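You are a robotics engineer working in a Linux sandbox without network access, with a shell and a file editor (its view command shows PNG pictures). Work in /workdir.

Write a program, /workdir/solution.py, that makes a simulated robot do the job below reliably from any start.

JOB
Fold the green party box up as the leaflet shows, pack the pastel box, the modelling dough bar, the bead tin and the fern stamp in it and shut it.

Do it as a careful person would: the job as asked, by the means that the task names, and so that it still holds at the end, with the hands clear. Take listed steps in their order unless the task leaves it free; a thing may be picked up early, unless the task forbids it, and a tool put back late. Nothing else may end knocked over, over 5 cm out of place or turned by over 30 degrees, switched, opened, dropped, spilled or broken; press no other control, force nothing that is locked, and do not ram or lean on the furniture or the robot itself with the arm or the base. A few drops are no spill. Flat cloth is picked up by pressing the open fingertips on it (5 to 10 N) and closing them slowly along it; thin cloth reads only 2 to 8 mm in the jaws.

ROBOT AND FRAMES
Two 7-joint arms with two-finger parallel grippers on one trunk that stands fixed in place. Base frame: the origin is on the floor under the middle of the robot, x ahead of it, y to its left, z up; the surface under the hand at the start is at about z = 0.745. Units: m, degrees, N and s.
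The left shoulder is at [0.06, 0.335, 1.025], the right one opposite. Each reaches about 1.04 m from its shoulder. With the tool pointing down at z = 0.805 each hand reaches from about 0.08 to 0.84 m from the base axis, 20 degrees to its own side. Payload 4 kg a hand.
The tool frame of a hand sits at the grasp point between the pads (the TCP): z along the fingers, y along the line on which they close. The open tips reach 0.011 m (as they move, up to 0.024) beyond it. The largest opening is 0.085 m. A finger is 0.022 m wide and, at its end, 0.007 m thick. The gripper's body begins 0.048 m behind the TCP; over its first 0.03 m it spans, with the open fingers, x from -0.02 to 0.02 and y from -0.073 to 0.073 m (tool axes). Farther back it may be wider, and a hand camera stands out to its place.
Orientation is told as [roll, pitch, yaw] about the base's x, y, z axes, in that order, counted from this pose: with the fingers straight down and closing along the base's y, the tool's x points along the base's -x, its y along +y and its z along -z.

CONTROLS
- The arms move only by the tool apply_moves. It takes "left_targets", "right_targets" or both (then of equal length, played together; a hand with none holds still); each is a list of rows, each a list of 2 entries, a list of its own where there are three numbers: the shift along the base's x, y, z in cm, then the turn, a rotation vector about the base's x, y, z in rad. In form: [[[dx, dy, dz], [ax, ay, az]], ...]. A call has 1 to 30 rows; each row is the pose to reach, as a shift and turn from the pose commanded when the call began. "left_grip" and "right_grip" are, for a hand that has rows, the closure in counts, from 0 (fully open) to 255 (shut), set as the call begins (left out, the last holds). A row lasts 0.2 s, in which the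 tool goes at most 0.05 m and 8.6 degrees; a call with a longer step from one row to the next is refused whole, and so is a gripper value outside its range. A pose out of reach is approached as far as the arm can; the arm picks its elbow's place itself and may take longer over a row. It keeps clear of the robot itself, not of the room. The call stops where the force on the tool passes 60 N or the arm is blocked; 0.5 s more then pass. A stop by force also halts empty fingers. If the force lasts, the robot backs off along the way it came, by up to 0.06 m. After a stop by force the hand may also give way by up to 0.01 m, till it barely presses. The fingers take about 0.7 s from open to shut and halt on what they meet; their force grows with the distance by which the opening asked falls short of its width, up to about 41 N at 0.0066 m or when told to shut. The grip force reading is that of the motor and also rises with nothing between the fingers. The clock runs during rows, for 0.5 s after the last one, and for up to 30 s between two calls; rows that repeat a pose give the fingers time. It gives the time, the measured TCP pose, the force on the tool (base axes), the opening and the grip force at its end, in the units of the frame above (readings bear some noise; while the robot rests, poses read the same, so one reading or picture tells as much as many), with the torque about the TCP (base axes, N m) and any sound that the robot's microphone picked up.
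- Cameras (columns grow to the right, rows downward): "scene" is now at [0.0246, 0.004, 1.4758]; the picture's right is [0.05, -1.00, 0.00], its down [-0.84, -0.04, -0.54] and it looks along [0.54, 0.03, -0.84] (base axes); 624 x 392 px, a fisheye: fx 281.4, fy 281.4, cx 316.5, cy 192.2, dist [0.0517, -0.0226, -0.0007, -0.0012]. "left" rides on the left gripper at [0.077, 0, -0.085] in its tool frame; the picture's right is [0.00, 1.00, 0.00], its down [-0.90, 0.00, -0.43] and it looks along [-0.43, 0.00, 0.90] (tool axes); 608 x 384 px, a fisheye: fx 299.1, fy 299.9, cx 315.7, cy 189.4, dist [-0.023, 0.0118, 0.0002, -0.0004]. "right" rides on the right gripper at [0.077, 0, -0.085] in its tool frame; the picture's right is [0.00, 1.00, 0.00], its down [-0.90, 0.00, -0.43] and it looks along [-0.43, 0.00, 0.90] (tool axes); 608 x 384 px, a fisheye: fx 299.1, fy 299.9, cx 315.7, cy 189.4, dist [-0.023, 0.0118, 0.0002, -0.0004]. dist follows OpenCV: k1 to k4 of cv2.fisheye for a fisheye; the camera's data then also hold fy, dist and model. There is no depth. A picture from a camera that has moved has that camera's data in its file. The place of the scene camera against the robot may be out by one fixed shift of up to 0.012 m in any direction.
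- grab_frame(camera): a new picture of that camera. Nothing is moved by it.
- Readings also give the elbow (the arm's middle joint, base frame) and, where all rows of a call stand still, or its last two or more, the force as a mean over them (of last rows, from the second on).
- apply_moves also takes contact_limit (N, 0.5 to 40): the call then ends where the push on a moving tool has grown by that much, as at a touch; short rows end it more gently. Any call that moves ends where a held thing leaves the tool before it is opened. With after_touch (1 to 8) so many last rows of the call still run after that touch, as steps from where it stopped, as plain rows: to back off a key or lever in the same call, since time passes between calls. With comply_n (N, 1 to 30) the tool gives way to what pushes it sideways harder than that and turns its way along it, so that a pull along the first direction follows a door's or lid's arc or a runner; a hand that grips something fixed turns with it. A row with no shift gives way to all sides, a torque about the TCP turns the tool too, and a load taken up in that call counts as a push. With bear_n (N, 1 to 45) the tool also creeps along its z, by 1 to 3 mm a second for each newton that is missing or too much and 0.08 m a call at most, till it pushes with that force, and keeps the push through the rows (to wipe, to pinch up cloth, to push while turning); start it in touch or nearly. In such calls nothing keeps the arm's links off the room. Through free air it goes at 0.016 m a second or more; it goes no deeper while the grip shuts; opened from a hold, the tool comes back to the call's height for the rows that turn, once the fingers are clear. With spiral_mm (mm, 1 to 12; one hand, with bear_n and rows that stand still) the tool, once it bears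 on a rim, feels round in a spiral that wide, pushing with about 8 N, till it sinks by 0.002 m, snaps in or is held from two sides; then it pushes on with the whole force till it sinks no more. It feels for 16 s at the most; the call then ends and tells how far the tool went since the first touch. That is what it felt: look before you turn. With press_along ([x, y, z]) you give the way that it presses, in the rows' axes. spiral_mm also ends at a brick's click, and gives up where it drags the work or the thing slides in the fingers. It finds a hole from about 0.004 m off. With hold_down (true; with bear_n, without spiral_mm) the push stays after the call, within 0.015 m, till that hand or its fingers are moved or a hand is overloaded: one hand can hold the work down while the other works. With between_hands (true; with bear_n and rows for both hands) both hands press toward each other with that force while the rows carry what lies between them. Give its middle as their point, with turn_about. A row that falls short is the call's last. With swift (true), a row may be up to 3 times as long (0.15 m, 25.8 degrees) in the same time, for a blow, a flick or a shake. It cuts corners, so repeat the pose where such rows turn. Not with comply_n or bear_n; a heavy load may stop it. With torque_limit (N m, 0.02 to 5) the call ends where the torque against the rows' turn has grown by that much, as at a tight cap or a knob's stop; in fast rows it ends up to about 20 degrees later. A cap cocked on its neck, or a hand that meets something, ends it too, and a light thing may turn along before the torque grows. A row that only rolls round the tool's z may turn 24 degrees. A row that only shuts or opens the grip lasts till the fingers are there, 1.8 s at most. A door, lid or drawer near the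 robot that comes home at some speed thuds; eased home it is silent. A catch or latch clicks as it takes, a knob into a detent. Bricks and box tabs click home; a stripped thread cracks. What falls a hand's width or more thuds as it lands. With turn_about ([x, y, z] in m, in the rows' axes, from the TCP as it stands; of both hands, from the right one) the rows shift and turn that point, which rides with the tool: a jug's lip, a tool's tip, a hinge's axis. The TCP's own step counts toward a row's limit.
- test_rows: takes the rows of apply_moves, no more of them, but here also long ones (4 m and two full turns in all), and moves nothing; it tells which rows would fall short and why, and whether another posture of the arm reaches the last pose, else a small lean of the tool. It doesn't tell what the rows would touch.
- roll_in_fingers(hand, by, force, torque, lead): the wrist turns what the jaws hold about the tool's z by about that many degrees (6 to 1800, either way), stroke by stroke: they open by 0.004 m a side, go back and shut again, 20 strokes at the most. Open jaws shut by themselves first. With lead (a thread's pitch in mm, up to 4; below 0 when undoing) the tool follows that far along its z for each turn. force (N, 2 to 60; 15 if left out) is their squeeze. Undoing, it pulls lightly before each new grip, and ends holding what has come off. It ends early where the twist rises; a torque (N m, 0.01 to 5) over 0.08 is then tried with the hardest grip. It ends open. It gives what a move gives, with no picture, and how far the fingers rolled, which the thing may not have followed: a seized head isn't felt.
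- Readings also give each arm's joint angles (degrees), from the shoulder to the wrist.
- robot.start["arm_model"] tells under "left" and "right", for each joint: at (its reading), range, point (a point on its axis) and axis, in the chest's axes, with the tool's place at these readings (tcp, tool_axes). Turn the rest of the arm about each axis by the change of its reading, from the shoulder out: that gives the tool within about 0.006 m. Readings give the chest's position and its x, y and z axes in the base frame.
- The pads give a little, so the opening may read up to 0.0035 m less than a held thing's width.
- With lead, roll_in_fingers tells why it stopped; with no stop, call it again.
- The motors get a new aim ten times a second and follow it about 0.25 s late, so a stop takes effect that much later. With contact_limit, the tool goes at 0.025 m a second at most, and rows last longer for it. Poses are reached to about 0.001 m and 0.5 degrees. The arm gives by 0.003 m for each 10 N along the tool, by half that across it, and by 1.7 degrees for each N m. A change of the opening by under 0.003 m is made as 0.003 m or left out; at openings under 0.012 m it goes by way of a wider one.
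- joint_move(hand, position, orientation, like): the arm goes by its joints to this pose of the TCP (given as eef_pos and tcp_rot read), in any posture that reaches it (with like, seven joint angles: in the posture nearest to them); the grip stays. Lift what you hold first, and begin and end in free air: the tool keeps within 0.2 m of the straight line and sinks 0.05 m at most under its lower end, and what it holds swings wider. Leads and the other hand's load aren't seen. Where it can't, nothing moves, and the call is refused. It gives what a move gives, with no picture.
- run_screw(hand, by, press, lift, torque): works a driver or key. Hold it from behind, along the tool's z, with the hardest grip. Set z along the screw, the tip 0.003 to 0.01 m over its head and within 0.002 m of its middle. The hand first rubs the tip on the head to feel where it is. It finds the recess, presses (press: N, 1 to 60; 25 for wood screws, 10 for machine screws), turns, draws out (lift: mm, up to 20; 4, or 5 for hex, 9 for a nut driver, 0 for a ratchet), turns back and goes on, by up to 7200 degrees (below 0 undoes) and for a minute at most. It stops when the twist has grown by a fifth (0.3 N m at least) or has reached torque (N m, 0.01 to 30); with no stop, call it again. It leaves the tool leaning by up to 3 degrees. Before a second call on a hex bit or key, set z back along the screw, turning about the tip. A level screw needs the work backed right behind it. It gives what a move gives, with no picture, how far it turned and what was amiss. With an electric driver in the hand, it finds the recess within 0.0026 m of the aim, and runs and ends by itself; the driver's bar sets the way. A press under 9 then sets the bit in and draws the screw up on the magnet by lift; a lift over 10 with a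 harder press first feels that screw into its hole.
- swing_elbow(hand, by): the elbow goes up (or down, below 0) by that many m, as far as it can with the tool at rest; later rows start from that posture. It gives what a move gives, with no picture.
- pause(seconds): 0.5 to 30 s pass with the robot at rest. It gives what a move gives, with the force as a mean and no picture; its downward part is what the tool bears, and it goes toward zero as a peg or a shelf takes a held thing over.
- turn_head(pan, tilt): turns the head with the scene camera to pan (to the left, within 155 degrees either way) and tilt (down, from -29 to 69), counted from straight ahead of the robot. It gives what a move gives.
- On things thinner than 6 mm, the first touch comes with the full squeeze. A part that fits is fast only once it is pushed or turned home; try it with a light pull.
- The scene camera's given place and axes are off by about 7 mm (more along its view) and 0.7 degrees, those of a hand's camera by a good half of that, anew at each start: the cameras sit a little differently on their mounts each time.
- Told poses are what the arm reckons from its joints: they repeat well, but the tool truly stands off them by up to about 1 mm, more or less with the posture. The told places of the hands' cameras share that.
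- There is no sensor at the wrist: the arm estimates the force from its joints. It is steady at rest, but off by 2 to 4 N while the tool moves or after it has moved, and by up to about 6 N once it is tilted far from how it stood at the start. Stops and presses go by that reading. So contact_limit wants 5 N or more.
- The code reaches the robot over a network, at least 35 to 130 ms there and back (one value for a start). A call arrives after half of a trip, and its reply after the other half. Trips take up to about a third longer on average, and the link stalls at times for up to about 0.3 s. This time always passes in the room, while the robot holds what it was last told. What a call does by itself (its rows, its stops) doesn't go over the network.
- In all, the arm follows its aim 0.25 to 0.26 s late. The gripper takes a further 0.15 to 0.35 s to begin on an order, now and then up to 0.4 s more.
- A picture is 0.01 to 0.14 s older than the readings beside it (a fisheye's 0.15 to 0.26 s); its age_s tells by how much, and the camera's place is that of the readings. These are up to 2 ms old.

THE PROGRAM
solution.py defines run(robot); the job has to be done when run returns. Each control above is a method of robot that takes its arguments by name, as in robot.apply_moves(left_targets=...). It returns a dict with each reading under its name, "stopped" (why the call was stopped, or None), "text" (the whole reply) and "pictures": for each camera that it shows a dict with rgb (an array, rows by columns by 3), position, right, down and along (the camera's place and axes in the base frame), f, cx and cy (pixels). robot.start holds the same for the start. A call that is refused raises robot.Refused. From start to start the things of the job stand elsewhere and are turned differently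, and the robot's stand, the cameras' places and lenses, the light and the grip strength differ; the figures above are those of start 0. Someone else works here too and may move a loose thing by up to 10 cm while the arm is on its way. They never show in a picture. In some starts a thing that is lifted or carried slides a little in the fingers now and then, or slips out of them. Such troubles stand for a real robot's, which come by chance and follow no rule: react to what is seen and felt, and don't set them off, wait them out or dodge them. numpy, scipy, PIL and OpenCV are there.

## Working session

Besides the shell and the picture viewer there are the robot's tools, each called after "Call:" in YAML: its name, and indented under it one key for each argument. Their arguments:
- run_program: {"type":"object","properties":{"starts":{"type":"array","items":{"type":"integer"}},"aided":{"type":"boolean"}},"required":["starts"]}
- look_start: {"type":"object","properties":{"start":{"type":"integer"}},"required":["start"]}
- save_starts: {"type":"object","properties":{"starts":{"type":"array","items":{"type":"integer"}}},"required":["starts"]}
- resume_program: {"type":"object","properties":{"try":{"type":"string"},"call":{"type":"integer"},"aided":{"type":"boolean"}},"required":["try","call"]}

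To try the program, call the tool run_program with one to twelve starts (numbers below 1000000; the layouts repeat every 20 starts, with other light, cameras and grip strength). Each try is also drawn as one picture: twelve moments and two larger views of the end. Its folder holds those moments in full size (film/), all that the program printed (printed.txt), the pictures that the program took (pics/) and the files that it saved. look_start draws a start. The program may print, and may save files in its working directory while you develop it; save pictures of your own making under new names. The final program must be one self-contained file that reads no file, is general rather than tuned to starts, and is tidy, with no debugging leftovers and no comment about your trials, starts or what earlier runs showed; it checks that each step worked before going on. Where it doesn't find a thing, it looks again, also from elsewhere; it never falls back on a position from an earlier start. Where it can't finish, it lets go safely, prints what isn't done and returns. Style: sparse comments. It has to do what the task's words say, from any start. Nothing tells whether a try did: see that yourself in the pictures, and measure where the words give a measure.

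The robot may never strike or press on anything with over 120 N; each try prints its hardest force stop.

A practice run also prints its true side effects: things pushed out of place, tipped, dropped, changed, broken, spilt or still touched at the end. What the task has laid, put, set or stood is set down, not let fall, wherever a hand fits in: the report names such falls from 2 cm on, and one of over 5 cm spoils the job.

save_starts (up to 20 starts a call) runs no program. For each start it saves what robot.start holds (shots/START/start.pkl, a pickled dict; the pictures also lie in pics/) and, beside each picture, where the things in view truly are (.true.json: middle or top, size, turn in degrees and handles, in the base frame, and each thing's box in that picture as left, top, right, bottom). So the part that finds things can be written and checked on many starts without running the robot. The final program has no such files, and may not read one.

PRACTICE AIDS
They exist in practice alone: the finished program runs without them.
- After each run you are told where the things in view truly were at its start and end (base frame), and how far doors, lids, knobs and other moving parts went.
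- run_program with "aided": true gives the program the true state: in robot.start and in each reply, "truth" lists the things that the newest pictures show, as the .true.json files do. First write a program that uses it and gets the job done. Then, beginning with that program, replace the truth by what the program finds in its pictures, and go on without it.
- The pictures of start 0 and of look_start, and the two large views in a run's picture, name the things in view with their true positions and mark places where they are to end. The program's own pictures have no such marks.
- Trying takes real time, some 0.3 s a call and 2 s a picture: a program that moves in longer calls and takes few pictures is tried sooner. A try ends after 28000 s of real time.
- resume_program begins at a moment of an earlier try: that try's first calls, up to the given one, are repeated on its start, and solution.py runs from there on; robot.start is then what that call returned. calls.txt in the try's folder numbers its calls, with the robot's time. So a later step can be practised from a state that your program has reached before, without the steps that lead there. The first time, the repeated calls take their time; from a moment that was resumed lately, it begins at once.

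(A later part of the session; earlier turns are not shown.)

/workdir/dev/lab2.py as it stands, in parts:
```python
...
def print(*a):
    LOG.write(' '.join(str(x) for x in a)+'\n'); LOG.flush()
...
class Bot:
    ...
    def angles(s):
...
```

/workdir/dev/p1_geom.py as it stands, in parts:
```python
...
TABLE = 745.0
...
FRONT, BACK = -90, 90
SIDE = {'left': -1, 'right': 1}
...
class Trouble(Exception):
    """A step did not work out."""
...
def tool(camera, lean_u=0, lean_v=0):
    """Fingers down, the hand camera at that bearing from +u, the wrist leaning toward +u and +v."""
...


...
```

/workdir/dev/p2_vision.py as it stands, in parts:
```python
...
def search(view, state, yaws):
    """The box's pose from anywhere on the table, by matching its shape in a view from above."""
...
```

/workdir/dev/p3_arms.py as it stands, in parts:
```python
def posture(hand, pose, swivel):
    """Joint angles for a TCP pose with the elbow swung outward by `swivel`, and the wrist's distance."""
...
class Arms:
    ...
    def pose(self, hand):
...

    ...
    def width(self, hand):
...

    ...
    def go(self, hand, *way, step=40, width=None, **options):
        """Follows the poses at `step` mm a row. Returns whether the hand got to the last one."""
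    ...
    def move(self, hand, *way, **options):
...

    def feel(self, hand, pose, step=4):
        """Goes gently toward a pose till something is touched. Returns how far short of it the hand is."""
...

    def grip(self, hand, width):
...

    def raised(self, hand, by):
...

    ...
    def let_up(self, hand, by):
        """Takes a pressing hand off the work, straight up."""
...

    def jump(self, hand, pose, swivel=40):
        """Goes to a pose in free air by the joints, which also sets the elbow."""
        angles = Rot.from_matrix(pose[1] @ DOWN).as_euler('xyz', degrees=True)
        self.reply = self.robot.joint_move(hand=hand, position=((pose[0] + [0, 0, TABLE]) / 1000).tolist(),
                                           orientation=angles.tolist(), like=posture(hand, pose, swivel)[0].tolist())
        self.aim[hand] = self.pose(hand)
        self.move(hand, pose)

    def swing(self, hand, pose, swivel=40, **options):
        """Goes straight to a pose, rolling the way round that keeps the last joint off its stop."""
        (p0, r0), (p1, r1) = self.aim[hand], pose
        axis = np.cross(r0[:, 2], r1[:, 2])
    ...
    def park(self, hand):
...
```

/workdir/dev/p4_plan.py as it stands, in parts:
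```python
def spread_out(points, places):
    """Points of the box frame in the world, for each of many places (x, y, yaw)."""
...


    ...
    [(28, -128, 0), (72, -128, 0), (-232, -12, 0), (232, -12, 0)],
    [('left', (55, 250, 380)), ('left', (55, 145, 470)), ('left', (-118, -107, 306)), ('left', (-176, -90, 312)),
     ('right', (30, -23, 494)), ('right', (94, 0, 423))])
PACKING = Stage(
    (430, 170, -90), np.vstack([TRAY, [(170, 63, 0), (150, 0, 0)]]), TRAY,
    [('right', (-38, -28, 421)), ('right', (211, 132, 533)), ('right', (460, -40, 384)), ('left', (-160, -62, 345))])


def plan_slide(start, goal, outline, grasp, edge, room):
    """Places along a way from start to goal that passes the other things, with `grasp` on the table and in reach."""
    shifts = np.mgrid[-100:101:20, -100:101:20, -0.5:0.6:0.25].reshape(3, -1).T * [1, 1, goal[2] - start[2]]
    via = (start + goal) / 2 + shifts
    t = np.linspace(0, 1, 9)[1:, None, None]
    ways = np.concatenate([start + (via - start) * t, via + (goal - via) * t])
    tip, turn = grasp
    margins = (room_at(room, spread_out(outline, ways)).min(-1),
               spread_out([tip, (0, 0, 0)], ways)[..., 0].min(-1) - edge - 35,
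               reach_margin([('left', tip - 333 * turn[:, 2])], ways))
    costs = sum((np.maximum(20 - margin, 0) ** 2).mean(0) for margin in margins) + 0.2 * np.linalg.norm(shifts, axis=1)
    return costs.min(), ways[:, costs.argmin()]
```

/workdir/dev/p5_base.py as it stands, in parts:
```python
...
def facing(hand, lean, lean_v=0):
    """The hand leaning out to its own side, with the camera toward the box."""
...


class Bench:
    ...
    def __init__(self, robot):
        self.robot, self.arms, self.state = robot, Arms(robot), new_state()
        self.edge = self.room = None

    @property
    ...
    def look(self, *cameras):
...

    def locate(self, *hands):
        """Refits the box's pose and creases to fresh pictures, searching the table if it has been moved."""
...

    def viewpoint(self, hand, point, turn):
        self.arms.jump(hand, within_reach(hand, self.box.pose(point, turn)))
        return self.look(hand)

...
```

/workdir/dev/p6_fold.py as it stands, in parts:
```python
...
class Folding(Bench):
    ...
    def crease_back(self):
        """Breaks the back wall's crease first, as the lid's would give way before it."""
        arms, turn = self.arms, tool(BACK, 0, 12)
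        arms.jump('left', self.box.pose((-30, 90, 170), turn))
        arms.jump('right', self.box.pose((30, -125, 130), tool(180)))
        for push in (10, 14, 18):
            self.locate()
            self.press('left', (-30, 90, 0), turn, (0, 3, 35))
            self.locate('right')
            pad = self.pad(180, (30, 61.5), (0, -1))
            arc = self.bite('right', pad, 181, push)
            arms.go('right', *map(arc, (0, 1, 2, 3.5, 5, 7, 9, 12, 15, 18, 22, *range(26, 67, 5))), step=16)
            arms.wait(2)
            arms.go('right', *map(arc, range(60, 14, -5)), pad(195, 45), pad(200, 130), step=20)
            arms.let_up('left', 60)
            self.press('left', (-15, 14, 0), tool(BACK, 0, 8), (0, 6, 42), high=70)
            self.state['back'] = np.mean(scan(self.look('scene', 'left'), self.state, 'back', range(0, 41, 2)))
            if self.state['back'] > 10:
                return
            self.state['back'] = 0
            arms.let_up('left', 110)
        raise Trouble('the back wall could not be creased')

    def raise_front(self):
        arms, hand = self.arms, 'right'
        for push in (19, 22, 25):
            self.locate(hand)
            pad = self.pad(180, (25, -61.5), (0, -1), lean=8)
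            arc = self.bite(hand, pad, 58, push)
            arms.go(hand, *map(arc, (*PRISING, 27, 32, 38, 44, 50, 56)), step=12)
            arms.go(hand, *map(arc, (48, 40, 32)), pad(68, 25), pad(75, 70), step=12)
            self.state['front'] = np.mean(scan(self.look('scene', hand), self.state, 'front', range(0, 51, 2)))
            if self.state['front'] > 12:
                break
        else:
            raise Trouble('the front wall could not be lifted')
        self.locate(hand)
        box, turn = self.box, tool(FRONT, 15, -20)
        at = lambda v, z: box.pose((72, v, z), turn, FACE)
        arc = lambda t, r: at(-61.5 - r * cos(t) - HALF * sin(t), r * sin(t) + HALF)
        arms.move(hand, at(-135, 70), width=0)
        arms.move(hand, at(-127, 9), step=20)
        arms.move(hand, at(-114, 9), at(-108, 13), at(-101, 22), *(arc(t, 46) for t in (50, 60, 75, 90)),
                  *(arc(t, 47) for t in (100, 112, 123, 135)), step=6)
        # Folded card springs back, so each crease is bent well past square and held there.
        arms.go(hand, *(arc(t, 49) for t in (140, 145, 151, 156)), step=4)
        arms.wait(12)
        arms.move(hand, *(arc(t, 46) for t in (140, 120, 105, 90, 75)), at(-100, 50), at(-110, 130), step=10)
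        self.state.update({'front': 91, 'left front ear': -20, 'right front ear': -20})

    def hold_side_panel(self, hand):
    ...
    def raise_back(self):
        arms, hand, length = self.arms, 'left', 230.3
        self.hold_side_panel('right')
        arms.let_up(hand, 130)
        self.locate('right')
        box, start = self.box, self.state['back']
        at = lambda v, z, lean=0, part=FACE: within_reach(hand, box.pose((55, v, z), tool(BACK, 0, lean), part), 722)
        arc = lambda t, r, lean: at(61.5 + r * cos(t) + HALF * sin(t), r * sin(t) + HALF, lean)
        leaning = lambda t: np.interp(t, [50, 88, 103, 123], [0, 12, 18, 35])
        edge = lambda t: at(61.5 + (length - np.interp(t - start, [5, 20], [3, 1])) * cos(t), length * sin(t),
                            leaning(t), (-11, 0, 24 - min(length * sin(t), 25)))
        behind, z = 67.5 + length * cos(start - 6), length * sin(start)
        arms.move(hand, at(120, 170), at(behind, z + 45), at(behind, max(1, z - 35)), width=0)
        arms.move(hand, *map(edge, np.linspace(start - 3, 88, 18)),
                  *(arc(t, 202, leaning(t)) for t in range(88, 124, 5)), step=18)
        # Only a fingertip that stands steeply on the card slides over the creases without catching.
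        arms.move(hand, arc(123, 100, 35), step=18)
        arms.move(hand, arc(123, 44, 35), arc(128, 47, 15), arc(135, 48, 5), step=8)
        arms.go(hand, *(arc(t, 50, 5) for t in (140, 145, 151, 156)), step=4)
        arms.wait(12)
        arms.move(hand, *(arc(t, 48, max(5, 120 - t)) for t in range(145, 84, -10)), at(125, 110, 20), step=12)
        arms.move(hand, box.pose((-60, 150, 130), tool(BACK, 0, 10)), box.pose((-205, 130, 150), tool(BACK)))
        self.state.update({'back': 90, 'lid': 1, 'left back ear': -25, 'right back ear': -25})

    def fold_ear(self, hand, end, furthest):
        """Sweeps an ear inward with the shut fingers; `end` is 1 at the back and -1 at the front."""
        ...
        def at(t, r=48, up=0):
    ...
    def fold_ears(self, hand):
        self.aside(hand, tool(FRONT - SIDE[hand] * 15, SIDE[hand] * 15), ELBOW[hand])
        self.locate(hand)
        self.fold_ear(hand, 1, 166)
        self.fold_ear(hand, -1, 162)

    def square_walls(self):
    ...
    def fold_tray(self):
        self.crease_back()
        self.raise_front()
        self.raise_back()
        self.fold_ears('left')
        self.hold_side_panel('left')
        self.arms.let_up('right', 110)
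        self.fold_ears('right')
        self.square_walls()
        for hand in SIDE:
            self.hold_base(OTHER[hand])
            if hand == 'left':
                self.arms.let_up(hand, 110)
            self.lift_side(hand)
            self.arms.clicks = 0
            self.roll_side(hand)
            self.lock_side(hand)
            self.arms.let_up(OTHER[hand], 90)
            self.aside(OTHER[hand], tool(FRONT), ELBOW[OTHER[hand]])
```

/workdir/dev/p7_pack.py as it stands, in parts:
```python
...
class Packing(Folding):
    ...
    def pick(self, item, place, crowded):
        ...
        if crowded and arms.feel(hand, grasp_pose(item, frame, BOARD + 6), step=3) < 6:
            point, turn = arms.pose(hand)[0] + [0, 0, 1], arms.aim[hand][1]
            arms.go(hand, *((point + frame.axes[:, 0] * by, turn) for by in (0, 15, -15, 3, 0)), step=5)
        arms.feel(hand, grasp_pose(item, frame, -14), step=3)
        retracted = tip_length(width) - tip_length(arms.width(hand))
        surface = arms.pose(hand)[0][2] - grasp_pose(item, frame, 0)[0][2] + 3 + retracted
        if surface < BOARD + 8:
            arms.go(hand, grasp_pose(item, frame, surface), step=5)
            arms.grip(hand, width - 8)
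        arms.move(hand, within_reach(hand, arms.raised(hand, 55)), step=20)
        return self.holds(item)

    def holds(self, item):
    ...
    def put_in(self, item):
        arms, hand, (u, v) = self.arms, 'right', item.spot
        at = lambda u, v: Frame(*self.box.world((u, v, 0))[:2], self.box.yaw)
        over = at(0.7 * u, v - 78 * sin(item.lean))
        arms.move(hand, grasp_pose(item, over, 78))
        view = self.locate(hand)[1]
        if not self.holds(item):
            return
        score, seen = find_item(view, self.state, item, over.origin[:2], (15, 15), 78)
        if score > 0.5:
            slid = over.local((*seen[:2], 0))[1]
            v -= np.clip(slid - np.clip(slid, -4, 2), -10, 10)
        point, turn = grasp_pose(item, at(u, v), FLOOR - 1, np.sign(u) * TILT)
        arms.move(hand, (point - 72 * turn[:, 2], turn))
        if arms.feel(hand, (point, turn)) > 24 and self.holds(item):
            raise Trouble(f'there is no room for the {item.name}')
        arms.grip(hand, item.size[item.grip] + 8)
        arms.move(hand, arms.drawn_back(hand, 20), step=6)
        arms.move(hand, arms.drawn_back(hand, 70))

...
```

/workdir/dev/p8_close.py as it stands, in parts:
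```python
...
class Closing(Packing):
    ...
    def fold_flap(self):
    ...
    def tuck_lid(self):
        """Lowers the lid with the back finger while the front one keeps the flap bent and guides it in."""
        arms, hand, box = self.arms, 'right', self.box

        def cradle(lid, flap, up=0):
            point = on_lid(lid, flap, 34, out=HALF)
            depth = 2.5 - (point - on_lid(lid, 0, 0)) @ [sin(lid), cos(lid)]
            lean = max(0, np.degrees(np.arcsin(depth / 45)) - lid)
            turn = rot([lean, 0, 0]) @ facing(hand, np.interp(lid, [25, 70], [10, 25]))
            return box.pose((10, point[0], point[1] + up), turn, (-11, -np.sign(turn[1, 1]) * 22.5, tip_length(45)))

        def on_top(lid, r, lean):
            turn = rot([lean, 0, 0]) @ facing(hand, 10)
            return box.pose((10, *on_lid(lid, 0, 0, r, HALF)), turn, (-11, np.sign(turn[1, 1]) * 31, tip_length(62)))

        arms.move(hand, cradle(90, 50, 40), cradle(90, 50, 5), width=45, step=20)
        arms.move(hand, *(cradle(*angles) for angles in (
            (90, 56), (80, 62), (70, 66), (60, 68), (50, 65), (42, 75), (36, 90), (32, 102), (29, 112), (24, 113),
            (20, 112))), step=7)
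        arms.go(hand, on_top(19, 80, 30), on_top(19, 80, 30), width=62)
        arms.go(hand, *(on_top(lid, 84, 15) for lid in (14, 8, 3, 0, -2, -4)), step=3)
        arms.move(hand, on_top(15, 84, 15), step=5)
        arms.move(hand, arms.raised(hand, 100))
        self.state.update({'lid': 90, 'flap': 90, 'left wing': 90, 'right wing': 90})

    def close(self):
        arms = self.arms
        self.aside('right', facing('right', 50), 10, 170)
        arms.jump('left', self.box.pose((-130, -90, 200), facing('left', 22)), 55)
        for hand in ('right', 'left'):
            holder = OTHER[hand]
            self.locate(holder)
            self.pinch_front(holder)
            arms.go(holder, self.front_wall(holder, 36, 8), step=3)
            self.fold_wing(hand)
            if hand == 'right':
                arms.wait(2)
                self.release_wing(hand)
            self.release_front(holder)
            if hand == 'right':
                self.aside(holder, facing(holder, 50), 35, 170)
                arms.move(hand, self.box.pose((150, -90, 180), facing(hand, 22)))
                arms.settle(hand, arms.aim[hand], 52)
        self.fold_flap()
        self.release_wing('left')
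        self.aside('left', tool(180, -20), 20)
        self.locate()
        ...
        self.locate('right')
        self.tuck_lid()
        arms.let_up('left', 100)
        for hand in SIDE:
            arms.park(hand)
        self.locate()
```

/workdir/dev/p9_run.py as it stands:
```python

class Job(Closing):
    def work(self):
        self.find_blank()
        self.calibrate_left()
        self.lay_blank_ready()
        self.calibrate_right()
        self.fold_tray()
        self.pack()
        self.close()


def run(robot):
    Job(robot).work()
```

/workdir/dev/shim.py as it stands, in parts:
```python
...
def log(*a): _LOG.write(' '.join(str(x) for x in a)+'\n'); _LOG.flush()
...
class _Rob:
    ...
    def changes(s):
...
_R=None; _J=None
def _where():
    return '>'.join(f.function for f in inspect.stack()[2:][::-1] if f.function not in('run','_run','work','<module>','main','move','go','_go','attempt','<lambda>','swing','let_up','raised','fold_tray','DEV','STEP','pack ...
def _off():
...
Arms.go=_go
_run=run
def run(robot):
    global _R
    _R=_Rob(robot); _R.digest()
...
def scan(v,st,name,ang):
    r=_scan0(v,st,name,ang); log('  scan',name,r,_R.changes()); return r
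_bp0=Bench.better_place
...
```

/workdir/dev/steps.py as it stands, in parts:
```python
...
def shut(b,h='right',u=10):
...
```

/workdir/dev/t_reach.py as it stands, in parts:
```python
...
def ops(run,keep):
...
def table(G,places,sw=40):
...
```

```bash
cd /workdir && cat > dev/t_wrists.py <<'P'
exec(open('/workdir/dev/t_reach.py').read())
def pick(G,places,skip=''):
    W=[(h,p-309.5*R[:,2],w) for (w,h),way in G.items() if not(skip and re.search(skip,w)) for p,R in way]
    sh=np.array([(60,-335*SIDE[h],280) for h,_,_ in W]); d=np.linalg.norm(spread_out([p for _,p,_ in W],places)-sh,axis=-1)
    M=np.minimum(728-d,d-240); true=M.min(1); rel=true>-15; cur=np.full(len(places),60.)
    while True:
        err=np.where(rel,np.minimum(cur,25)-np.minimum(true,25),0); i=err.argmax()
        if err[i]<4: break
        j=M[i].argmin(); cur=np.minimum(cur,M[:,j]); print(W[j][0],np.round(W[j][1]),W[j][2],'far' if d[i,j]>500 else 'near',places[i],'%.0f'%err[i])
places=np.mgrid[370:560:10,120:360:10,-112:-60:6].reshape(3,-1).T.astype(float)
G=ops('063_start7','crease|raise|fold_ear|square|hold|_side'); pick(G,places,'raise_back')
print(); G2=ops('063_start7','pack|wing|flap|tuck|front$|pinch|release|aside|^$|^press'); G2={k:v for k,v in G2.items() if k not in G and 'raise' not in k[0]}; print([k for k in G2]); pick(G2,places)
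table(G,[(450,200,-87),(430,280,-105),(430,300,-97),(500,220,-75),(490,230,-85),(500,260,-90),(420,200,-75)],60)
P
python3 dev/t_wrists.py
```

```text
right [ 30. -22. 490.] crease_back far [ 500.  270. -106.] 40
left [-176.  -90.  312.] fold_ear near [390. 120. -82.] 40
left [-371.  118.  283.] fold_ear far [ 540.  180. -112.] 39
right [352. 125. 415.] square_walls far [530. 130. -70.] 39
right [377.  -0. 342.] roll_side near [ 380.  140. -112.] 38
left [-118. -108.  306.] fold_ear near [370. 290. -94.] 38
left [-271.  -47.  296.] fold_ear near [450. 120. -64.] 24
right [307. 125. 415.] square_walls far [460. 280. -70.] 7
left [-219.  -71.  308.] fold_ear near [430. 140. -70.] 5

[('', 'right'), ('', 'left'), ('aside', 'right'), ('aside>settle', 'right'), ('aside', 'left'), ('aside>settle', 'left'), ('put_in', 'right'), ('lies_inside', 'right'), ('pinch_front', 'left'), ('fold_wing', 'right'), ('release_wing', 'right'), ('release_front', 'left'), ('pinch_front', 'right'), ('fold_wing', 'left'), ('release_front', 'right'), ('fold_flap', 'right'), ('release_wing', 'left'), ('press', 'left'), ('tuck_lid', 'right')]
right [211. 132. 533.] fold_flap far [420. 240. -70.] 40
right [-38. -30. 421.] put_in far [ 420.  260. -112.] 40
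left [-160.  -62.  337.]  near [370. 140. -76.] 40
right [449.  57. 335.] fold_wing near [ 380.  180. -112.] 40
left [-444.  117.  325.] fold_wing far [ 510.  120. -112.] 39
left [-478.  -40.  341.] aside near [420. 120. -64.] 24
left [-248.  -10.  337.] press near [400. 130. -64.] 6
left [-97. -57. 341.]  near [370. 260. -88.] 4
                                   (450,200,-87)     (430,280,-105)    (430,300,-97)     (500,220,-75)     (490,230,-85)     (500,260,-90)     (420,200,-75)    
crease_back                      R                                     far730                                                far734                             
hold_side_panel                  R                   q7:178            q7:169                                                                                   
raise_back                       L                                                       far731,q6:109     far726,q6:109     far731,q6:111                      
fold_ear                         L q7:161            q7:180            q7:179                              q7:164            q7:172            near228          
hold_side_panel>aside            L                   q7:165            q7:160                                                                                   
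fold_ears>aside                  R                   q7:179            q7:164                                                                                   
lift_side                        L                   q7:170            q7:164                                                                                   
roll_side                        L q7:168            q7:176            q7:180            q7:157            q7:171            q7:180                             
hold_base>aside                  L                   q7:165            q7:160                                                                                   
hold_base>aside>settle           L                   q7:179            q7:173                                                q7:156                             
```

```bash
cd /workdir && python3 - <<'P'
f='dev/p4_plan.py'; s=open(f).read()
a=s.index("    [('left', (55, 250, 380))"); b=s.index('PACKING =')
s=s[:a]+'''    [('left', (55, 250, 380)), ('left', (55, 145, 470)), ('left', (-371, 118, 283)), ('left', (-118, -108, 306)),
     ('left', (-176, -90, 312)), ('left', (-271, -47, 296)), ('right', (30, -22, 490)), ('right', (352, 125, 415)),
     ('right', (377, 0, 342))])
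'''+s[b:]
a=s.index("    [('right', (-38, -28, 421))"); b=s.index('def plan_slide')
s=s[:a]+'''    [('left', (-160, -62, 337)), ('left', (-444, 117, 325)), ('left', (-478, -40, 341)), ('left', (-248, -10, 337)),
     ('right', (-38, -30, 421)), ('right', (211, 132, 533)), ('right', (449, 57, 335))])


'''+s[b:]
open(f,'w').write(s)
P
cat dev/t_plan.py | head -30; head -c 900 dev/layouts.json
```

```text
exec(open('dev/off.py').read())
C=pickle.load(open('dev/cal048.pkl','rb')); ims=[]; L=json.load(open('dev/layouts.json'))
for n in range(20):
    if n in C: v=views(f'048_start{n}')[3]; st=C[n]
    else:
        v=View('scene',pickle.load(open(f'shots/{n}/start.pkl','rb'))['pictures']['scene']); st=new_state(); st.update(search(v,st,range(-180,180,4))[1]); st=fit([v],st,POSE)[0]
        T=L[str(n)]['green party box']; d=v.axes@[T[0][0]*1000-st['x'],T[0][1]*1000-st['y'],0]; st.update(x=T[0][0]*1000,y=T[0][1]*1000); st.update({('scene',3+i):d[i] for i in range(3)}); st=fit([v],st,mounting('scene'))[0]
    e,room=survey_table(v,st); im=v.sample(v.rgb,v.project(MAP,st)); t=time.time()
    im[np.abs(room)<5]=(255,0,255); im[int((e-120)/4)]=(0,0,255)
    g=FOLDING.best_place(e,room); g2=PACKING.best_place(e,room); s0=np.array([st['x'],st['y'],st['yaw']])
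    r=[plan_slide(s0,g,BLANK,('left',(k*128,0,0),tool(0)),e,room) for k in(-1,1)]; c,way=min(r,key=lambda x:x[0])
    mg=lambda S,p:np.array([room_at(room,spread_out(S.free,p)).min(),spread_out(S.supported,p)[...,0].min()-e,reach_margin(S.reaches,p)])
    print(n,s0,'->',g,mg(FOLDING,g),'slide',[round(x[0]) for x in r],'clear',round(room_at(room,spread_out(BLANK,way)).min()),'|',g2,mg(PACKING,g2),'%.1fs'%(time.time()-t))
    im=im.astype(np.uint8).copy(); cell=lambda P:np.round((P[:,[1,0]]-[-700,120])/4).astype(np.int32)
    for p in PANELS.values(): cv2.polylines(im,[cell(spread_out([(u,v,0) for u,v in p[3]],g))],True,(0,0,0))
    cv2.polylines(im,[cell(spread_out([(u,v,0) for u,v in PANELS['base'][3]],g2))],True,(255,255,255)); cv2.polylines(im,[cell(way)],False,(255,0,0))
    ims.append(im[::-1,::-1])
grid(ims,4)
{"0": {"green party box": [[0.465, 0.229], -112.0], "pastel box": [[0.576, -0.27], 160.0], "modelling dough bar": [[0.492, -0.237], 153.0], "bead tin": [[0.615, -0.185], 152.0], "fern stamp": [[0.529, -0.149], 163.0], "party favours board": [[0.559, -0.203], 157.0]}, "1": {"green party box": [[0.525, 0.122], -31.0], "pastel box": [[0.519, -0.328], -174.0], "modelling dough bar": [[0.43, -0.336], 179.0], "bead tin": [[0.517, -0.235], 178.0], "fern stamp": [[0.424, -0.24], -171.0], "party favours board": [[0.474, -0.275], -177.0]}, "2": {"green party box": [[0.482, 0.126], -30.0], "pastel box": [[0.468, -0.28], 52.0], "modelling dough bar": [[0.525, -0.21], 45.0], "bead tin": [[0.536, -0.343], 44.0], "fern stamp": [[0.598, -0.273], 55.0], "party favours board": [[0.537, -0.284], 49.0]}, "3": {"green party box": [[0.486, 0.32], -170.0], "pastel box": [[0.494, -0.185], 115.0], "modelling dou
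```

```bash
cd /workdir && sed -i "s/('left',(k\*128,0,0),tool(0))/((k*128,0,0),tool(0))/; s/S.reaches/S.wrists/" dev/t_plan.py && python3 dev/t_plan.py | sed 's/  */ /g; s/\. / /g; s/\.\]/]/g'
```

```text
0 [ 465 229 -112.5] -> [ 482 164 -115] [ 8 13.6 15.5] slide [27, 35] clear 8 | [426 172 -90] [84.7 41 69.3] 0.2s
1 [525.2 121.3 -30.5] -> [466 196 -85] [51.2 18.9 38.8] slide [0, 0] clear 61 | [426 172 -90] [173.6 41 69.3] 0.1s
2 [482 126 -29.5] -> [442 196 -85] [20 46.9 27.2] slide [0, 0] clear 28 | [426 172 -90] [158.3 93 69.3] 0.1s
3 [ 486 320 -170.5] -> [450 212 -90] [20.8 52 43.2] slide [4, 4] clear 20 | [426 172 -90] [39.2 93 69.3] 0.1s
4 [411.4 331.8 -67.4] -> [ 434 284 -105] [ 4 13.7 8.3] slide [31, 31] clear 4 | [ 386 236 -105] [20 21.3 26 ] 0.1s
5 [571.5 338.1 -86.6] -> [506 220 -75] [49.5 15.6 11.7] slide [0, 0] clear 20 | [458 172 -90] [93.5 21 55.4] 0.1s
6 [497.3 203.4 -78.8] -> [466 196 -85] [30.4 18.9 38.8] slide [0, 0] clear 20 | [426 172 -90] [75.9 41 69.3] 0.1s
7 [ 538 245 -123.7] -> [450 100 -85] [ 4 2.9 23.5] slide [505, 732] clear -48 | [426 172 -90] [160 41 69.3] 0.1s
8 [525 240 -96.9] -> [506 236 -90] [12 8 8.2] slide [16, 16] clear 12 | [450 172 -90] [21.6 17 59.8] 0.1s
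9 [412 221 -91.2] -> [ 410 236 -100] [17.6 49.4 27.8] slide [9, 9] clear 14 | [426 172 -90] [ 32 141 69.3] 0.1s
10 [398 319 -58.9] -> [ 410 220 -100] [20 41.4 26.2] slide [0, 0] clear 20 | [426 172 -90] [ 29.6 133 69.3] 0.1s
11 [ 397 294 -100] -> [ 394 204 -110] [20 23.1 34.6] slide [0, 0] clear 20 | [426 172 -90] [ 60 137 69.3] 0.1s
12 [412.7 293.7 1.1] -> [ 410 260 -100] [20 41.4 32.1] slide [48, 0] clear 20 | [426 212 -90] [ 20.8 133 38.8] 0.1s
13 [448 198 -55.7] -> [ 394 196 -105] [16 29.7 21.5] slide [49, 31] clear 8 | [426 172 -90] [ 97.6 141 69.3] 0.1s
14 [ 389 160 -104.2] -> [ 442 188 -110] [20 19.1 58.3] slide [8, 8] clear 13 | [426 180 -90] [24 85 65.7] 0.1s
15 [ 408.7 113.1 -150.8] -> [ 410 196 -100] [20 49.4 25.4] slide [0, 0] clear 24 | [426 172 -90] [195.1 141 69.3] 0.1s
16 [ 521 260 -127.7] -> [498 220 -75] [16 3.6 19.5] slide [10, 10] clear 12 | [458 172 -90] [74.4 17 55.4] 0.1s
17 [392 129 -84.4] -> [ 410 196 -100] [20 41.4 25.4] slide [0, 0] clear 20 | [426 172 -90] [144.6 133 69.3] 0.1s
18 [ 466 207 -108] -> [466 196 -90] [16 20 36.6] slide [4, 4] clear 20 | [426 172 -90] [164 45 69.3] 0.1s
19 [453 192 -84.2] -> [442 196 -90] [17.6 40 36 ] slide [3, 3] clear 16 | [426 172 -90] [88 89 69.3] 0.1s
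```

```bash
cd /workdir && python3 - <<'P'
def sub(f,a,b,n=1):
    s=open(f).read(); assert s.count(a)>=1,(f,a); open(f,'w').write(s.replace(a,b) if n==0 else s.replace(a,b,n))
f='dev/p5_base.py'
sub(f,'''    def viewpoint(''','''    def crease(self, name, angles, *cameras):
        """The least and the greatest of these angles that fresh pictures allow for a crease."""
        return scan(self.look('scene', *cameras), self.state, name, angles)

    def fold_until(self, name, least, hand, step):
        """Repeats a step till the pictures show that the panel stays folded at least that far."""
        for _ in range(3):
            step()
            low, high = self.crease(name, range(-30, 111, 4), hand)
            if high >= least:
                return
            self.state[name] = (low + high) / 2
            self.locate(hand)
        raise Trouble(f'the {name} panel does not stay folded')

    def viewpoint(''')
f='dev/p6_fold.py'
sub(f,"np.mean(scan(self.look('scene', 'left'), self.state, 'back', range(0, 41, 2)))","np.mean(self.crease('back', range(0, 41, 2), 'left'))")
sub(f,"def raise_front(self):","def crease_front(self):")
sub(f,'''            self.state['front'] = np.mean(scan(self.look('scene', hand), self.state, 'front', range(0, 51, 2)))
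            if self.state['front'] > 12:
                break
        else:
            raise Trouble('the front wall could not be lifted')
        self.locate(hand)
        box, turn = self.box, tool(FRONT, 15, -20)
''','''            self.state['front'] = np.mean(self.crease('front', range(0, 51, 2), hand))
            if self.state['front'] > 12:
                self.locate(hand)
                return
            self.state['front'] = 0
        raise Trouble('the front wall could not be lifted')

    def raise_front(self):
        arms, hand, box, turn = self.arms, 'right', self.box, tool(FRONT, 15, -20)
''')
sub(f,'''        arms, hand, length = self.arms, 'left', 230.3
        self.hold_side_panel('right')
        arms.let_up(hand, 130)
        self.locate('right')
        box, start = self.box, self.state['back']
''','''        arms, hand, box, length, start = self.arms, 'left', self.box, 230.3, self.state['back']
''')
sub(f,"arms.move(hand, at(120, 170), at(behind, z + 45)","arms.move(hand, at(120, max(170, z + 60)), at(behind, z + 45)")
sub(f,'''        self.fold_ear(hand, 1, 166)
        self.fold_ear(hand, -1, 162)
''','''        self.fold_until(hand + ' back ear', 60, hand, lambda: self.fold_ear(hand, 1, 166))
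        self.fold_until(hand + ' front ear', 60, hand, lambda: self.fold_ear(hand, -1, 162))
''')
sub(f,'''        self.raise_front()
        self.raise_back()
''','''        self.crease_front()
        self.fold_until('front', 70, 'right', self.raise_front)
        self.hold_side_panel('right')
        self.arms.let_up('left', 130)
        self.locate('right')
        self.fold_until('back', 70, 'left', self.raise_back)
        if self.crease('lid', range(-20, 91, 5))[0] > 35:
            raise Trouble('the lid has folded over too early')
''')
f='dev/p3_arms.py'
sub(f,'''        self.reply = self.robot.joint_move(hand=hand, position=((pose[0] + [0, 0, TABLE]) / 1000).tolist(),
                                           orientation=angles.tolist(), like=posture(hand, pose, swivel)[0].tolist())
        self.aim[hand] = self.pose(hand)
        self.move(hand, pose)
''','''        try:
            self.reply = self.robot.joint_move(hand=hand, position=((pose[0] + [0, 0, TABLE]) / 1000).tolist(),
                                               orientation=angles.tolist(), like=posture(hand, pose, swivel)[0].tolist())
        except self.robot.Refused:
            self.swing(hand, pose, swivel)
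        self.aim[hand] = self.pose(hand)
        self.move(hand, pose)
''')
f='dev/p8_close.py'
s=open(f).read()
a=s.index("        arms.move(hand, cradle(90, 50, 40)"); b=s.index("        arms.go(hand, on_top(19, 80, 30)")
s=s[:a]+'''        start, flap = 90 - self.state['lid'], self.state['flap']
        way = ((90, 56), (80, 62), (70, 66), (60, 68), (50, 65), (42, 75), (36, 90), (32, 102), (29, 112), (24, 113),
               (20, 112))
        arms.move(hand, cradle(start, flap, 40), cradle(start, flap, 5), width=45, step=20)
        arms.move(hand, *(cradle(*angles) for angles in way if angles[0] <= max(start, 36) + 4), step=7)
'''+s[b:]
s=s.replace('''        arms.move(hand, arms.raised(hand, 100))
''','''        arms.move(hand, arms.raised(hand, 130))
        arms.move(hand, box.pose((230, 0, 170), facing(hand, 45)), box.pose((215, 0, 60), facing(hand, 65)), width=85)
''')
s=s.replace("        self.fold_flap()\n","        self.fold_until('flap', 30, 'right', self.fold_flap)\n")
s=s.replace('''        self.tuck_lid()
        arms.let_up('left', 100)
        for hand in SIDE:
            arms.park(hand)
        self.locate()
''','''        self.state.update({'lid': 0, 'flap': 50})
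        self.fold_until('lid', 82, 'right', self.tuck_lid)
        arms.let_up('left', 100)
''')
open(f,'w').write(s)
open('dev/p9_run.py','w').write('''

class Job(Closing):
    def let_go(self):
        """Sets down whatever is still held, and takes both hands clear."""
        arms = self.arms
        arms.aim = {hand: arms.pose(hand) for hand in SIDE}
        if self.carried and self.holds(self.carried):
            arms.feel('right', arms.raised('right', -arms.aim['right'][0][2]))
        for hand in SIDE:
            arms.grip(hand, min(arms.width(hand) + 12, 85))
            arms.go(hand, arms.raised(hand, 60), step=10)
        for hand in SIDE:
            arms.park(hand)

    def work(self):
        steps = (('find the box', (self.find_blank, self.calibrate_left, self.lay_blank_ready, self.calibrate_right)),
                 ('fold the tray', (self.fold_tray,)), ('pack the favours', (self.pack,)), ('shut the lid', (self.close,)))
        for i, (_, parts) in enumerate(steps):
            try:
                for part in parts:
                    part()
            except (Trouble, self.robot.Refused) as trouble:
                print(f'Stopped: {trouble}. Not done: ' + ', '.join(name for name, _ in steps[i:]) + '.')
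                return
        print('The box is folded, packed and shut.')


def run(robot):
    job = Job(robot)
    job.work()
    try:
        job.let_go()
    except (Trouble, robot.Refused) as trouble:
        print(f'The hands are not quite clear: {trouble}.')
''')
sub('dev/p5_base.py',"        self.edge = self.room = None\n","        self.edge = self.room = self.carried = None\n")
f='dev/p7_pack.py'
sub(f,"            arms.grip(hand, width - 8)\n","            arms.grip(hand, width - 8)\n            self.carried = item\n")
sub(f,"        arms.grip(hand, item.size[item.grip] + 8)\n","        arms.grip(hand, item.size[item.grip] + 8)\n        self.carried = None\n")
sub('dev/shim.py',"log('  scan',name,r,_R.changes())","log(_R.n,' scan',name,r,[x.camera for x in v],_R.changes())")
sub('dev/shim.py',"_run=run\n","_run=run\ndef print(*a): log('PRINT',*a); builtins.print(*a)\n")
sub('dev/shim.py',"'fold_tray','DEV'","'fold_tray','fold_until','DEV'")
P
./B
```

```text
1415 solution.py
```

Call:
run_program:
  starts: [5,11,13]
  aided: true

```text
start 5: the program ran to its end; ended at 1018 s after 602 calls; force stops 0; side effects: none; picture: runs/064_start5/film.png
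truly, at the start (base frame, m): green party box middle [0.573, 0.339, 0.746], turned -87.0 degrees; pastel box middle [0.65, -0.081, 0.762], turned -51.0 degrees; green party box inside top [0.577, 0.339, 0.748], turned -87.0 degrees; modelling dough bar middle [0.705, -0.153, 0.763], turned -58.0 degrees; bead tin middle [0.573, -0.133, 0.762], turned -59.0 degrees; fern stamp middle [0.627, -0.209, 0.763], turned -48.0 degrees; green party box right front ear middle [0.49, 0.212, 0.746], turned to -0.0 degrees (shut 90.0, open 0.0); green party box front wall middle [0.482, 0.334, 0.746], turned to 0.0 degrees (shut 90.0, open 0.0); green party box right wall top middle [0.581, 0.179, 0.746], turned to 0.0 degrees (shut 90.0, open 0.0); green party box right outer wall middle [0.58, 0.211, 0.746], turned to 0.0 degrees (shut 90.0, open 0.0); green party box right inner wall middle [0.583, 0.146, 0.746], turned to 0.0 degrees (shut 90.0, open 0.0); green party box right back ear middle [0.669, 0.222, 0.746], turned to 0.0 degrees (shut 90.0, open 0.0); green party box left front ear middle [0.477, 0.457, 0.746], turned to -0.0 degrees (shut 90.0, open 0.0); green party box back wall middle [0.664, 0.344, 0.746], turned to -0.0 degrees (shut 90.0, open 0.0)
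truly, at the end (base frame, m): green party box middle [0.466, 0.17, 0.746], turned -92.0 degrees; pastel box middle [0.487, 0.208, 0.756], turned -1.0 degrees; green party box inside top [0.47, 0.169, 0.748], turned -92.0 degrees; modelling dough bar middle [0.434, 0.134, 0.757], turned 88.0 degrees; bead tin middle [0.491, 0.134, 0.756], turned -90.0 degrees; fern stamp middle [0.432, 0.213, 0.757], turned 89.0 degrees
truly, parts that move: green party box right front ear turns from 90 (shut) to 0 (open) degrees: -0 at the start, -43.1 to 161.6 on the way, 89.5 at the end; green party box front wall turns from 90 (shut) to 0 (open) degrees: 0 at the start, 0 to 150.4 on the way, 89.2 at the end; green party box right wall top turns from 90 (shut) to 0 (open) degrees: 0 at the start, -0.2 to 98.8 on the way, 87 at the end; green party box right outer wall turns from 90 (shut) to 0 (open) degrees: 0 at the start, -0.1 to 90.4 on the way, 89.5 at the end; green party box right inner wall turns from 90 (shut) to 0 (open) degrees: 0 at the start, -0.1 to 108.8 on the way, 92.2 at the end; green party box right back ear turns from 90 (shut) to 0 (open) degrees: 0 at the start, -28.4 to 157.6 on the way, 89.5 at the end; green party box left front ear turns from 90 (shut) to 0 (open) degrees: -0 at the start, -43.1 to 160.7 on the way, 89.5 at the end; green party box back wall turns from 90 (shut) to 0 (open) degrees: -0 at the start, -0 to 148.2 on the way, 91.1 at the end
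The box is folded, packed and shut.

start 11: the program ran to its end; ended at 943 s after 542 calls; force stops 0; side effects: none; picture: runs/064_start11/film.png
truly, at the start (base frame, m): green party box middle [0.397, 0.294, 0.746], turned -100.0 degrees; pastel box middle [0.444, -0.101, 0.762], turned -26.0 degrees; green party box inside top [0.401, 0.294, 0.748], turned -100.0 degrees; modelling dough bar middle [0.524, -0.142, 0.763], turned -33.0 degrees; bead tin middle [0.396, -0.182, 0.762], turned -34.0 degrees; fern stamp middle [0.478, -0.226, 0.763], turned -23.0 degrees; green party box back wall middle [0.487, 0.278, 0.746], turned to -0.0 degrees (shut 90.0, open 0.0); green party box lid middle [0.575, 0.263, 0.746], turned to 0.0 degrees (shut 90.0, open 0.0); green party box right back ear middle [0.464, 0.158, 0.746], turned to 0.0 degrees (shut 90.0, open 0.0); green party box left back ear middle [0.507, 0.399, 0.746], turned to 0.0 degrees (shut 90.0, open 0.0); green party box right outer wall middle [0.375, 0.168, 0.746], turned to 0.0 degrees (shut 90.0, open 0.0); green party box right lid wing middle [0.557, 0.155, 0.746], turned to 0.0 degrees (shut 90.0, open 0.0); green party box left outer wall middle [0.42, 0.42, 0.746], turned to 0.0 degrees (shut 90.0, open 0.0); green party box left lid wing middle [0.595, 0.369, 0.746], turned to 0.0 degrees (shut 90.0, open 0.0); green party box front wall middle [0.308, 0.31, 0.746], turned to 0.0 degrees (shut 90.0, open 0.0); green party box right wall top middle [0.369, 0.136, 0.746], turned to 0.0 degrees (shut 90.0, open 0.0)
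truly, at the end (base frame, m): green party box middle [0.436, 0.171, 0.746], turned -92.0 degrees; pastel box middle [0.46, 0.21, 0.756], turned -1.0 degrees; green party box inside top [0.44, 0.171, 0.748], turned -92.0 degrees; modelling dough bar middle [0.406, 0.138, 0.757], turned 90.0 degrees; bead tin middle [0.457, 0.139, 0.756], turned -90.0 degrees; fern stamp middle [0.402, 0.216, 0.757], turned 89.0 degrees
truly, parts that move: green party box back wall turns from 90 (shut) to 0 (open) degrees: -0 at the start, -0 to 148.9 on the way, 91.1 at the end; green party box lid turns from 90 (shut) to 0 (open) degrees: 0 at the start, -4.7 to 91.1 on the way, 91.1 at the end; green party box right back ear turns from 90 (shut) to 0 (open) degrees: 0 at the start, -31.5 to 158.7 on the way, 89.5 at the end; green party box left back ear turns from 90 (shut) to 0 (open) degrees: 0 at the start, -14.5 to 159.8 on the way, 89.5 at the end; green party box right outer wall turns from 90 (shut) to 0 (open) degrees: 0 at the start, -0.1 to 90.5 on the way, 89.5 at the end; green party box right lid wing turns from 90 (shut) to 0 (open) degrees: 0 at the start, 0 to 172 on the way, 98 at the end; green party box left outer wall turns from 90 (shut) to 0 (open) degrees: 0 at the start, 0 to 90.6 on the way, 89.6 at the end; green party box left lid wing turns from 90 (shut) to 0 (open) degrees: 0 at the start, 0 to 172 on the way, 103.2 at the end
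The box is folded, packed and shut.

start 13: the program ran to its end; ended at 1022 s after 609 calls; force stops 0; side effects: none; picture: runs/064_start13/film.png
truly, at the start (base frame, m): green party box middle [0.448, 0.198, 0.746], turned -56.0 degrees; pastel box middle [0.336, -0.249, 0.762], turned 100.0 degrees; green party box inside top [0.452, 0.2, 0.748], turned -56.0 degrees; modelling dough bar middle [0.322, -0.16, 0.763], turned 93.0 degrees; bead tin middle [0.429, -0.24, 0.762], turned 92.0 degrees; fern stamp middle [0.417, -0.147, 0.763], turned 103.0 degrees; green party box front wall middle [0.373, 0.147, 0.746], turned to 0.0 degrees (shut 90.0, open 0.0); green party box right outer wall middle [0.52, 0.091, 0.746], turned to 0.0 degrees (shut 90.0, open 0.0); green party box right front ear middle [0.442, 0.046, 0.746], turned to -0.0 degrees (shut 90.0, open 0.0); green party box right wall top middle [0.538, 0.064, 0.746], turned to 0.0 degrees (shut 90.0, open 0.0); green party box back wall middle [0.524, 0.249, 0.746], turned to -0.0 degrees (shut 90.0, open 0.0); party favours board middle [0.385, -0.2, 0.749], turned 97.0 degrees; green party box right back ear middle [0.591, 0.146, 0.746], turned to 0.0 degrees (shut 90.0, open 0.0); green party box right inner wall middle [0.556, 0.037, 0.746], turned to 0.0 degrees (shut 90.0, open 0.0); green party box left front ear middle [0.306, 0.249, 0.746], turned to -0.0 degrees (shut 90.0, open 0.0); green party box left outer wall middle [0.377, 0.304, 0.746], turned to 0.0 degrees (shut 90.0, open 0.0)
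truly, at the end (base frame, m): green party box middle [0.405, 0.194, 0.746], turned -97.0 degrees; pastel box middle [0.432, 0.232, 0.756], turned 173.0 degrees; green party box inside top [0.409, 0.194, 0.748], turned -97.0 degrees; modelling dough bar middle [0.372, 0.164, 0.757], turned 84.0 degrees; bead tin middle [0.424, 0.157, 0.756], turned 84.0 degrees; fern stamp middle [0.373, 0.241, 0.757], turned 84.0 degrees; green party box left wall top middle [0.416, 0.289, 0.805], turned to 93.6 degrees (shut 90.0, open 0.0)
truly, parts that move: green party box front wall turns from 90 (shut) to 0 (open) degrees: 0 at the start, -0.3 to 148.9 on the way, 89.3 at the end; green party box right outer wall turns from 90 (shut) to 0 (open) degrees: 0 at the start, -0.1 to 90.4 on the way, 89.5 at the end; green party box right front ear turns from 90 (shut) to 0 (open) degrees: -0 at the start, -36.7 to 160.7 on the way, 89.5 at the end; green party box right wall top turns from 90 (shut) to 0 (open) degrees: 0 at the start, -0.3 to 98.9 on the way, 88.8 at the end; green party box back wall turns from 90 (shut) to 0 (open) degrees: -0 at the start, -0 to 150.5 on the way, 91.1 at the end; green party box right back ear turns from 90 (shut) to 0 (open) degrees: 0 at the start, -38.1 to 160.1 on the way, 89.5 at the end; green party box right inner wall turns from 90 (shut) to 0 (open) degrees: 0 at the start, 0 to 110.2 on the way, 90.5 at the end; green party box left front ear turns from 90 (shut) to 0 (open) degrees: -0 at the start, -36.7 to 161.7 on the way, 89.5 at the end
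The box is folded, packed and shut.
```

```bash
cd /workdir && cat > S <<'E'
#!/bin/bash
# ./S run : anomalies only
python3 - "$@" <<'P'
import sys,re,glob
for d in sorted(glob.glob(f'/workdir/runs/*{sys.argv[1]}*')):
    print('==',d[14:]); A={}; sc=[]; it=[]; loc=[]
    for l in open(d+'/log.txt'):
        l=re.sub(r'np.float64|\s+(?= )','',re.sub(r'(\.\d)\d{3,}',r'\1',l.rstrip()))
        if 'LOCATE' in l: A.update(re.findall(r'(\w+)=(-?\d+)',l.split('|')[1]))
        else: A.update(re.findall(r' (\w+)=(-?\d+)',l))
        m=re.search(r'scan (.*) \((.*)\.0, (.*)\.0\)',l)
        if m:
            k={'front':'F','back':'B','lid':'L','flap':'T'}.get(m[1]) or ''.join(w[0] for w in m[1].split()); sc.append(f'{k}:{m[2]}..{m[3]}({A.get(k)})'); continue
        if 'LOCATE' in l:
            m=re.search(r' (\d\.\d\d) .* d\((-?\d+),(-?\d+),(-?[\d.]+)\)',l)
            if m and (float(m[1])<.8 or max(abs(int(m[2])),abs(int(m[3])))>2 or abs(float(m[4]))>1.2): loc.append(f'{l.split()[0]}:{m[1]}({m[2]},{m[3]},{m[4]})')
            continue
        m=re.search(r'ITEM (\w+) (\w+) (\S+) .*true box\[(.*)\] tilt(\d+) err\((.*)\)',l)
        if m:
            e=[abs(int(x)) for x in m[6].split()]; z=float(m[4].split()[2])
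            if float(m[3])<.6 or int(m[5])>3 or (m[2]=='right' and max(e[:2])>3) or max(e[:2])>14: print(l[:150])
            continue
        if 'ITEM' in l: print(l[:150]); continue
        m=re.search(r'F\((-?\d+) (-?\d+) (-?\d+)\)',l); big=m and sum(int(x)**2 for x in m.groups())>44**2
        if re.search(r'plan|FAIL|PRINT|Error|STOP.*right hand.*[1-9]\]$|stopped',l) and not re.search('STOP.*left hand|FAIL.*XX',l) or big: print(l[:170])
    print('scans',*sc); print('locates',*loc); print('end',' '.join(f'{k}={v}' for k,v in sorted(A.items()) if abs(int(v)-90)>4 or k in 'LT'))
P
E
chmod +x S; ./S 064
```

```text
== 064_start11
 plan [ 397. 295.6 -100.2] -> None edge 222.0 margins [20. 36.3 16.5]
260 R (39 -2 29) F(4 -1 -4) w0 d(2,-0,-0.0) B=88 F=88 li=91 lt=88 sw61 n604 q[38, 71, -66, 70, 77, 69, 66] !!FAIL
303 STOP stopped in row 1 (right hand): the held thing left the tool; the commanded pose is now the measured one w 0.0 0.0 [0.3, 0.2, 0.7]
325 L (-38 4 29) F(2 -3 -0) w0 d(-1,1,-0.2) ri=91 rt=89 sw50 n308 q[-57, 52, -69, 132, 73, 39, 127] !!FAIL
 plan [393.7 297.5 -99.2] -> [426. 172. -90.] edge 222.0 margins [ 60. 141. 69.3]
 plan [427.1 172.2 -89.9] -> None edge 222.0 margins [ 63.9 141.9 70. ]
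377 ITEM pastel right 0.80 [419.3 200.6 -4. ] true box[-29.4 1.1 81. ] tilt0 err(0 -9 -4)
PRINT The box is folded, packed and shut.
scans B:24..28(22) F:18..24(21) F:70..110(88) B:86..106(88) L:0..0(1) lbe:58..110(83) lfe:6..110(83) rbe:58..110(82) rfe:6..110(83) li:4..18(14) ri:8..18(14) T:38..110(50) L:86..110(91)
locates 174:0.74(-0,2,-0.5) 276:0.77(-1,1,-0.2)
end L=91 T=88 lw=104 rw=98
== 064_start13
 plan [448. 196.5 -56.3] -> [ 410. 196. -100.] edge 222.0 margins [16. 49.4 25.4]
 plan [428. 195.2 -84.5] -> [ 410. 196. -100.] edge 222.0 margins [16. 49.4 25.4]
 plan [424.8 193.3 -92. ] -> [ 410. 196. -100.] edge 226.0 margins [16. 45.4 25.4]
 plan [414.9 194.3 -96.9] -> [ 410. 196. -100.] edge 222.0 margins [16. 49.4 25.4]
330 R (39 -3 29) F(0 -1 0) w0 d(1,1,-0.0) li=92 lt=87 sw59 n521 q[24, 66, -68, 90, 80, 64, 63] !!FAIL
 plan [403.6 200.4 -96.3] -> None edge 226.0 margins [118.4 104. 54.8]
PRINT The box is folded, packed and shut.
scans B:10..16(11) F:18..24(21) F:62..110(89) B:86..106(90) L:0..0(1) lbe:54..110(83) lfe:6..110(83) rbe:46..110(82) rfe:2..110(83) li:8..20(15) ri:4..18(13) T:38..110(51) L:86..110(91)
locates 132:0.89(1,3,-0.8) 154:0.97(1,3,-1.2) 193:0.96(-2,3,-0.6) 246:0.88(-0,3,-0.9) 346:0.82(-0,3,-0.9) 553:0.94(3,3,-0.7)
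end L=91 T=88 li=85 lw=104 rw=98
== 064_start5
 plan [572. 338.4 -87. ] -> [506. 220. -75.] edge 374.0 margins [48.8 15.6 11.7]
 plan [535. 237.2 -72. ] -> [506. 220. -75.] edge 374.0 margins [48.8 15.6 11.7]
 plan [515.6 224.4 -73.1] -> [498. 212. -75.] edge 370.0 margins [46.4 11.6 18.3]
 plan [506.4 215.9 -73.2] -> [498. 212. -75.] edge 370.0 margins [46.4 11.6 18.3]
 plan [494.3 214.9 -71.7] -> [458. 172. -90.] edge 374.0 margins [93.5 21. 55.4]
 plan [458.4 168.5 -89.5] -> None edge 374.0 margins [89.5 20.5 58.5]
483 ITEM bead right 0.75 [451.5 141.5 78. ] true box[24.8 1.7 81. ] tilt1 err(2 -9 -13)
PRINT The box is folded, packed and shut.
scans B:20..40(22) F:18..24(21) F:58..110(90) B:86..110(88) L:-5..0(1) lbe:54..110(82) lfe:2..110(83) rbe:62..110(81) rfe:2..110(83) li:4..18(16) ri:6..18(13) T:34..110(50) L:86..110(91)
locates 167:0.97(-3,1,-0.6) 192:0.89(-3,2,-0.4) 339:0.80(-3,2,-0.5) 413:0.99(-3,-0,-0.5)
end L=91 T=88 lw=104 rw=98
```

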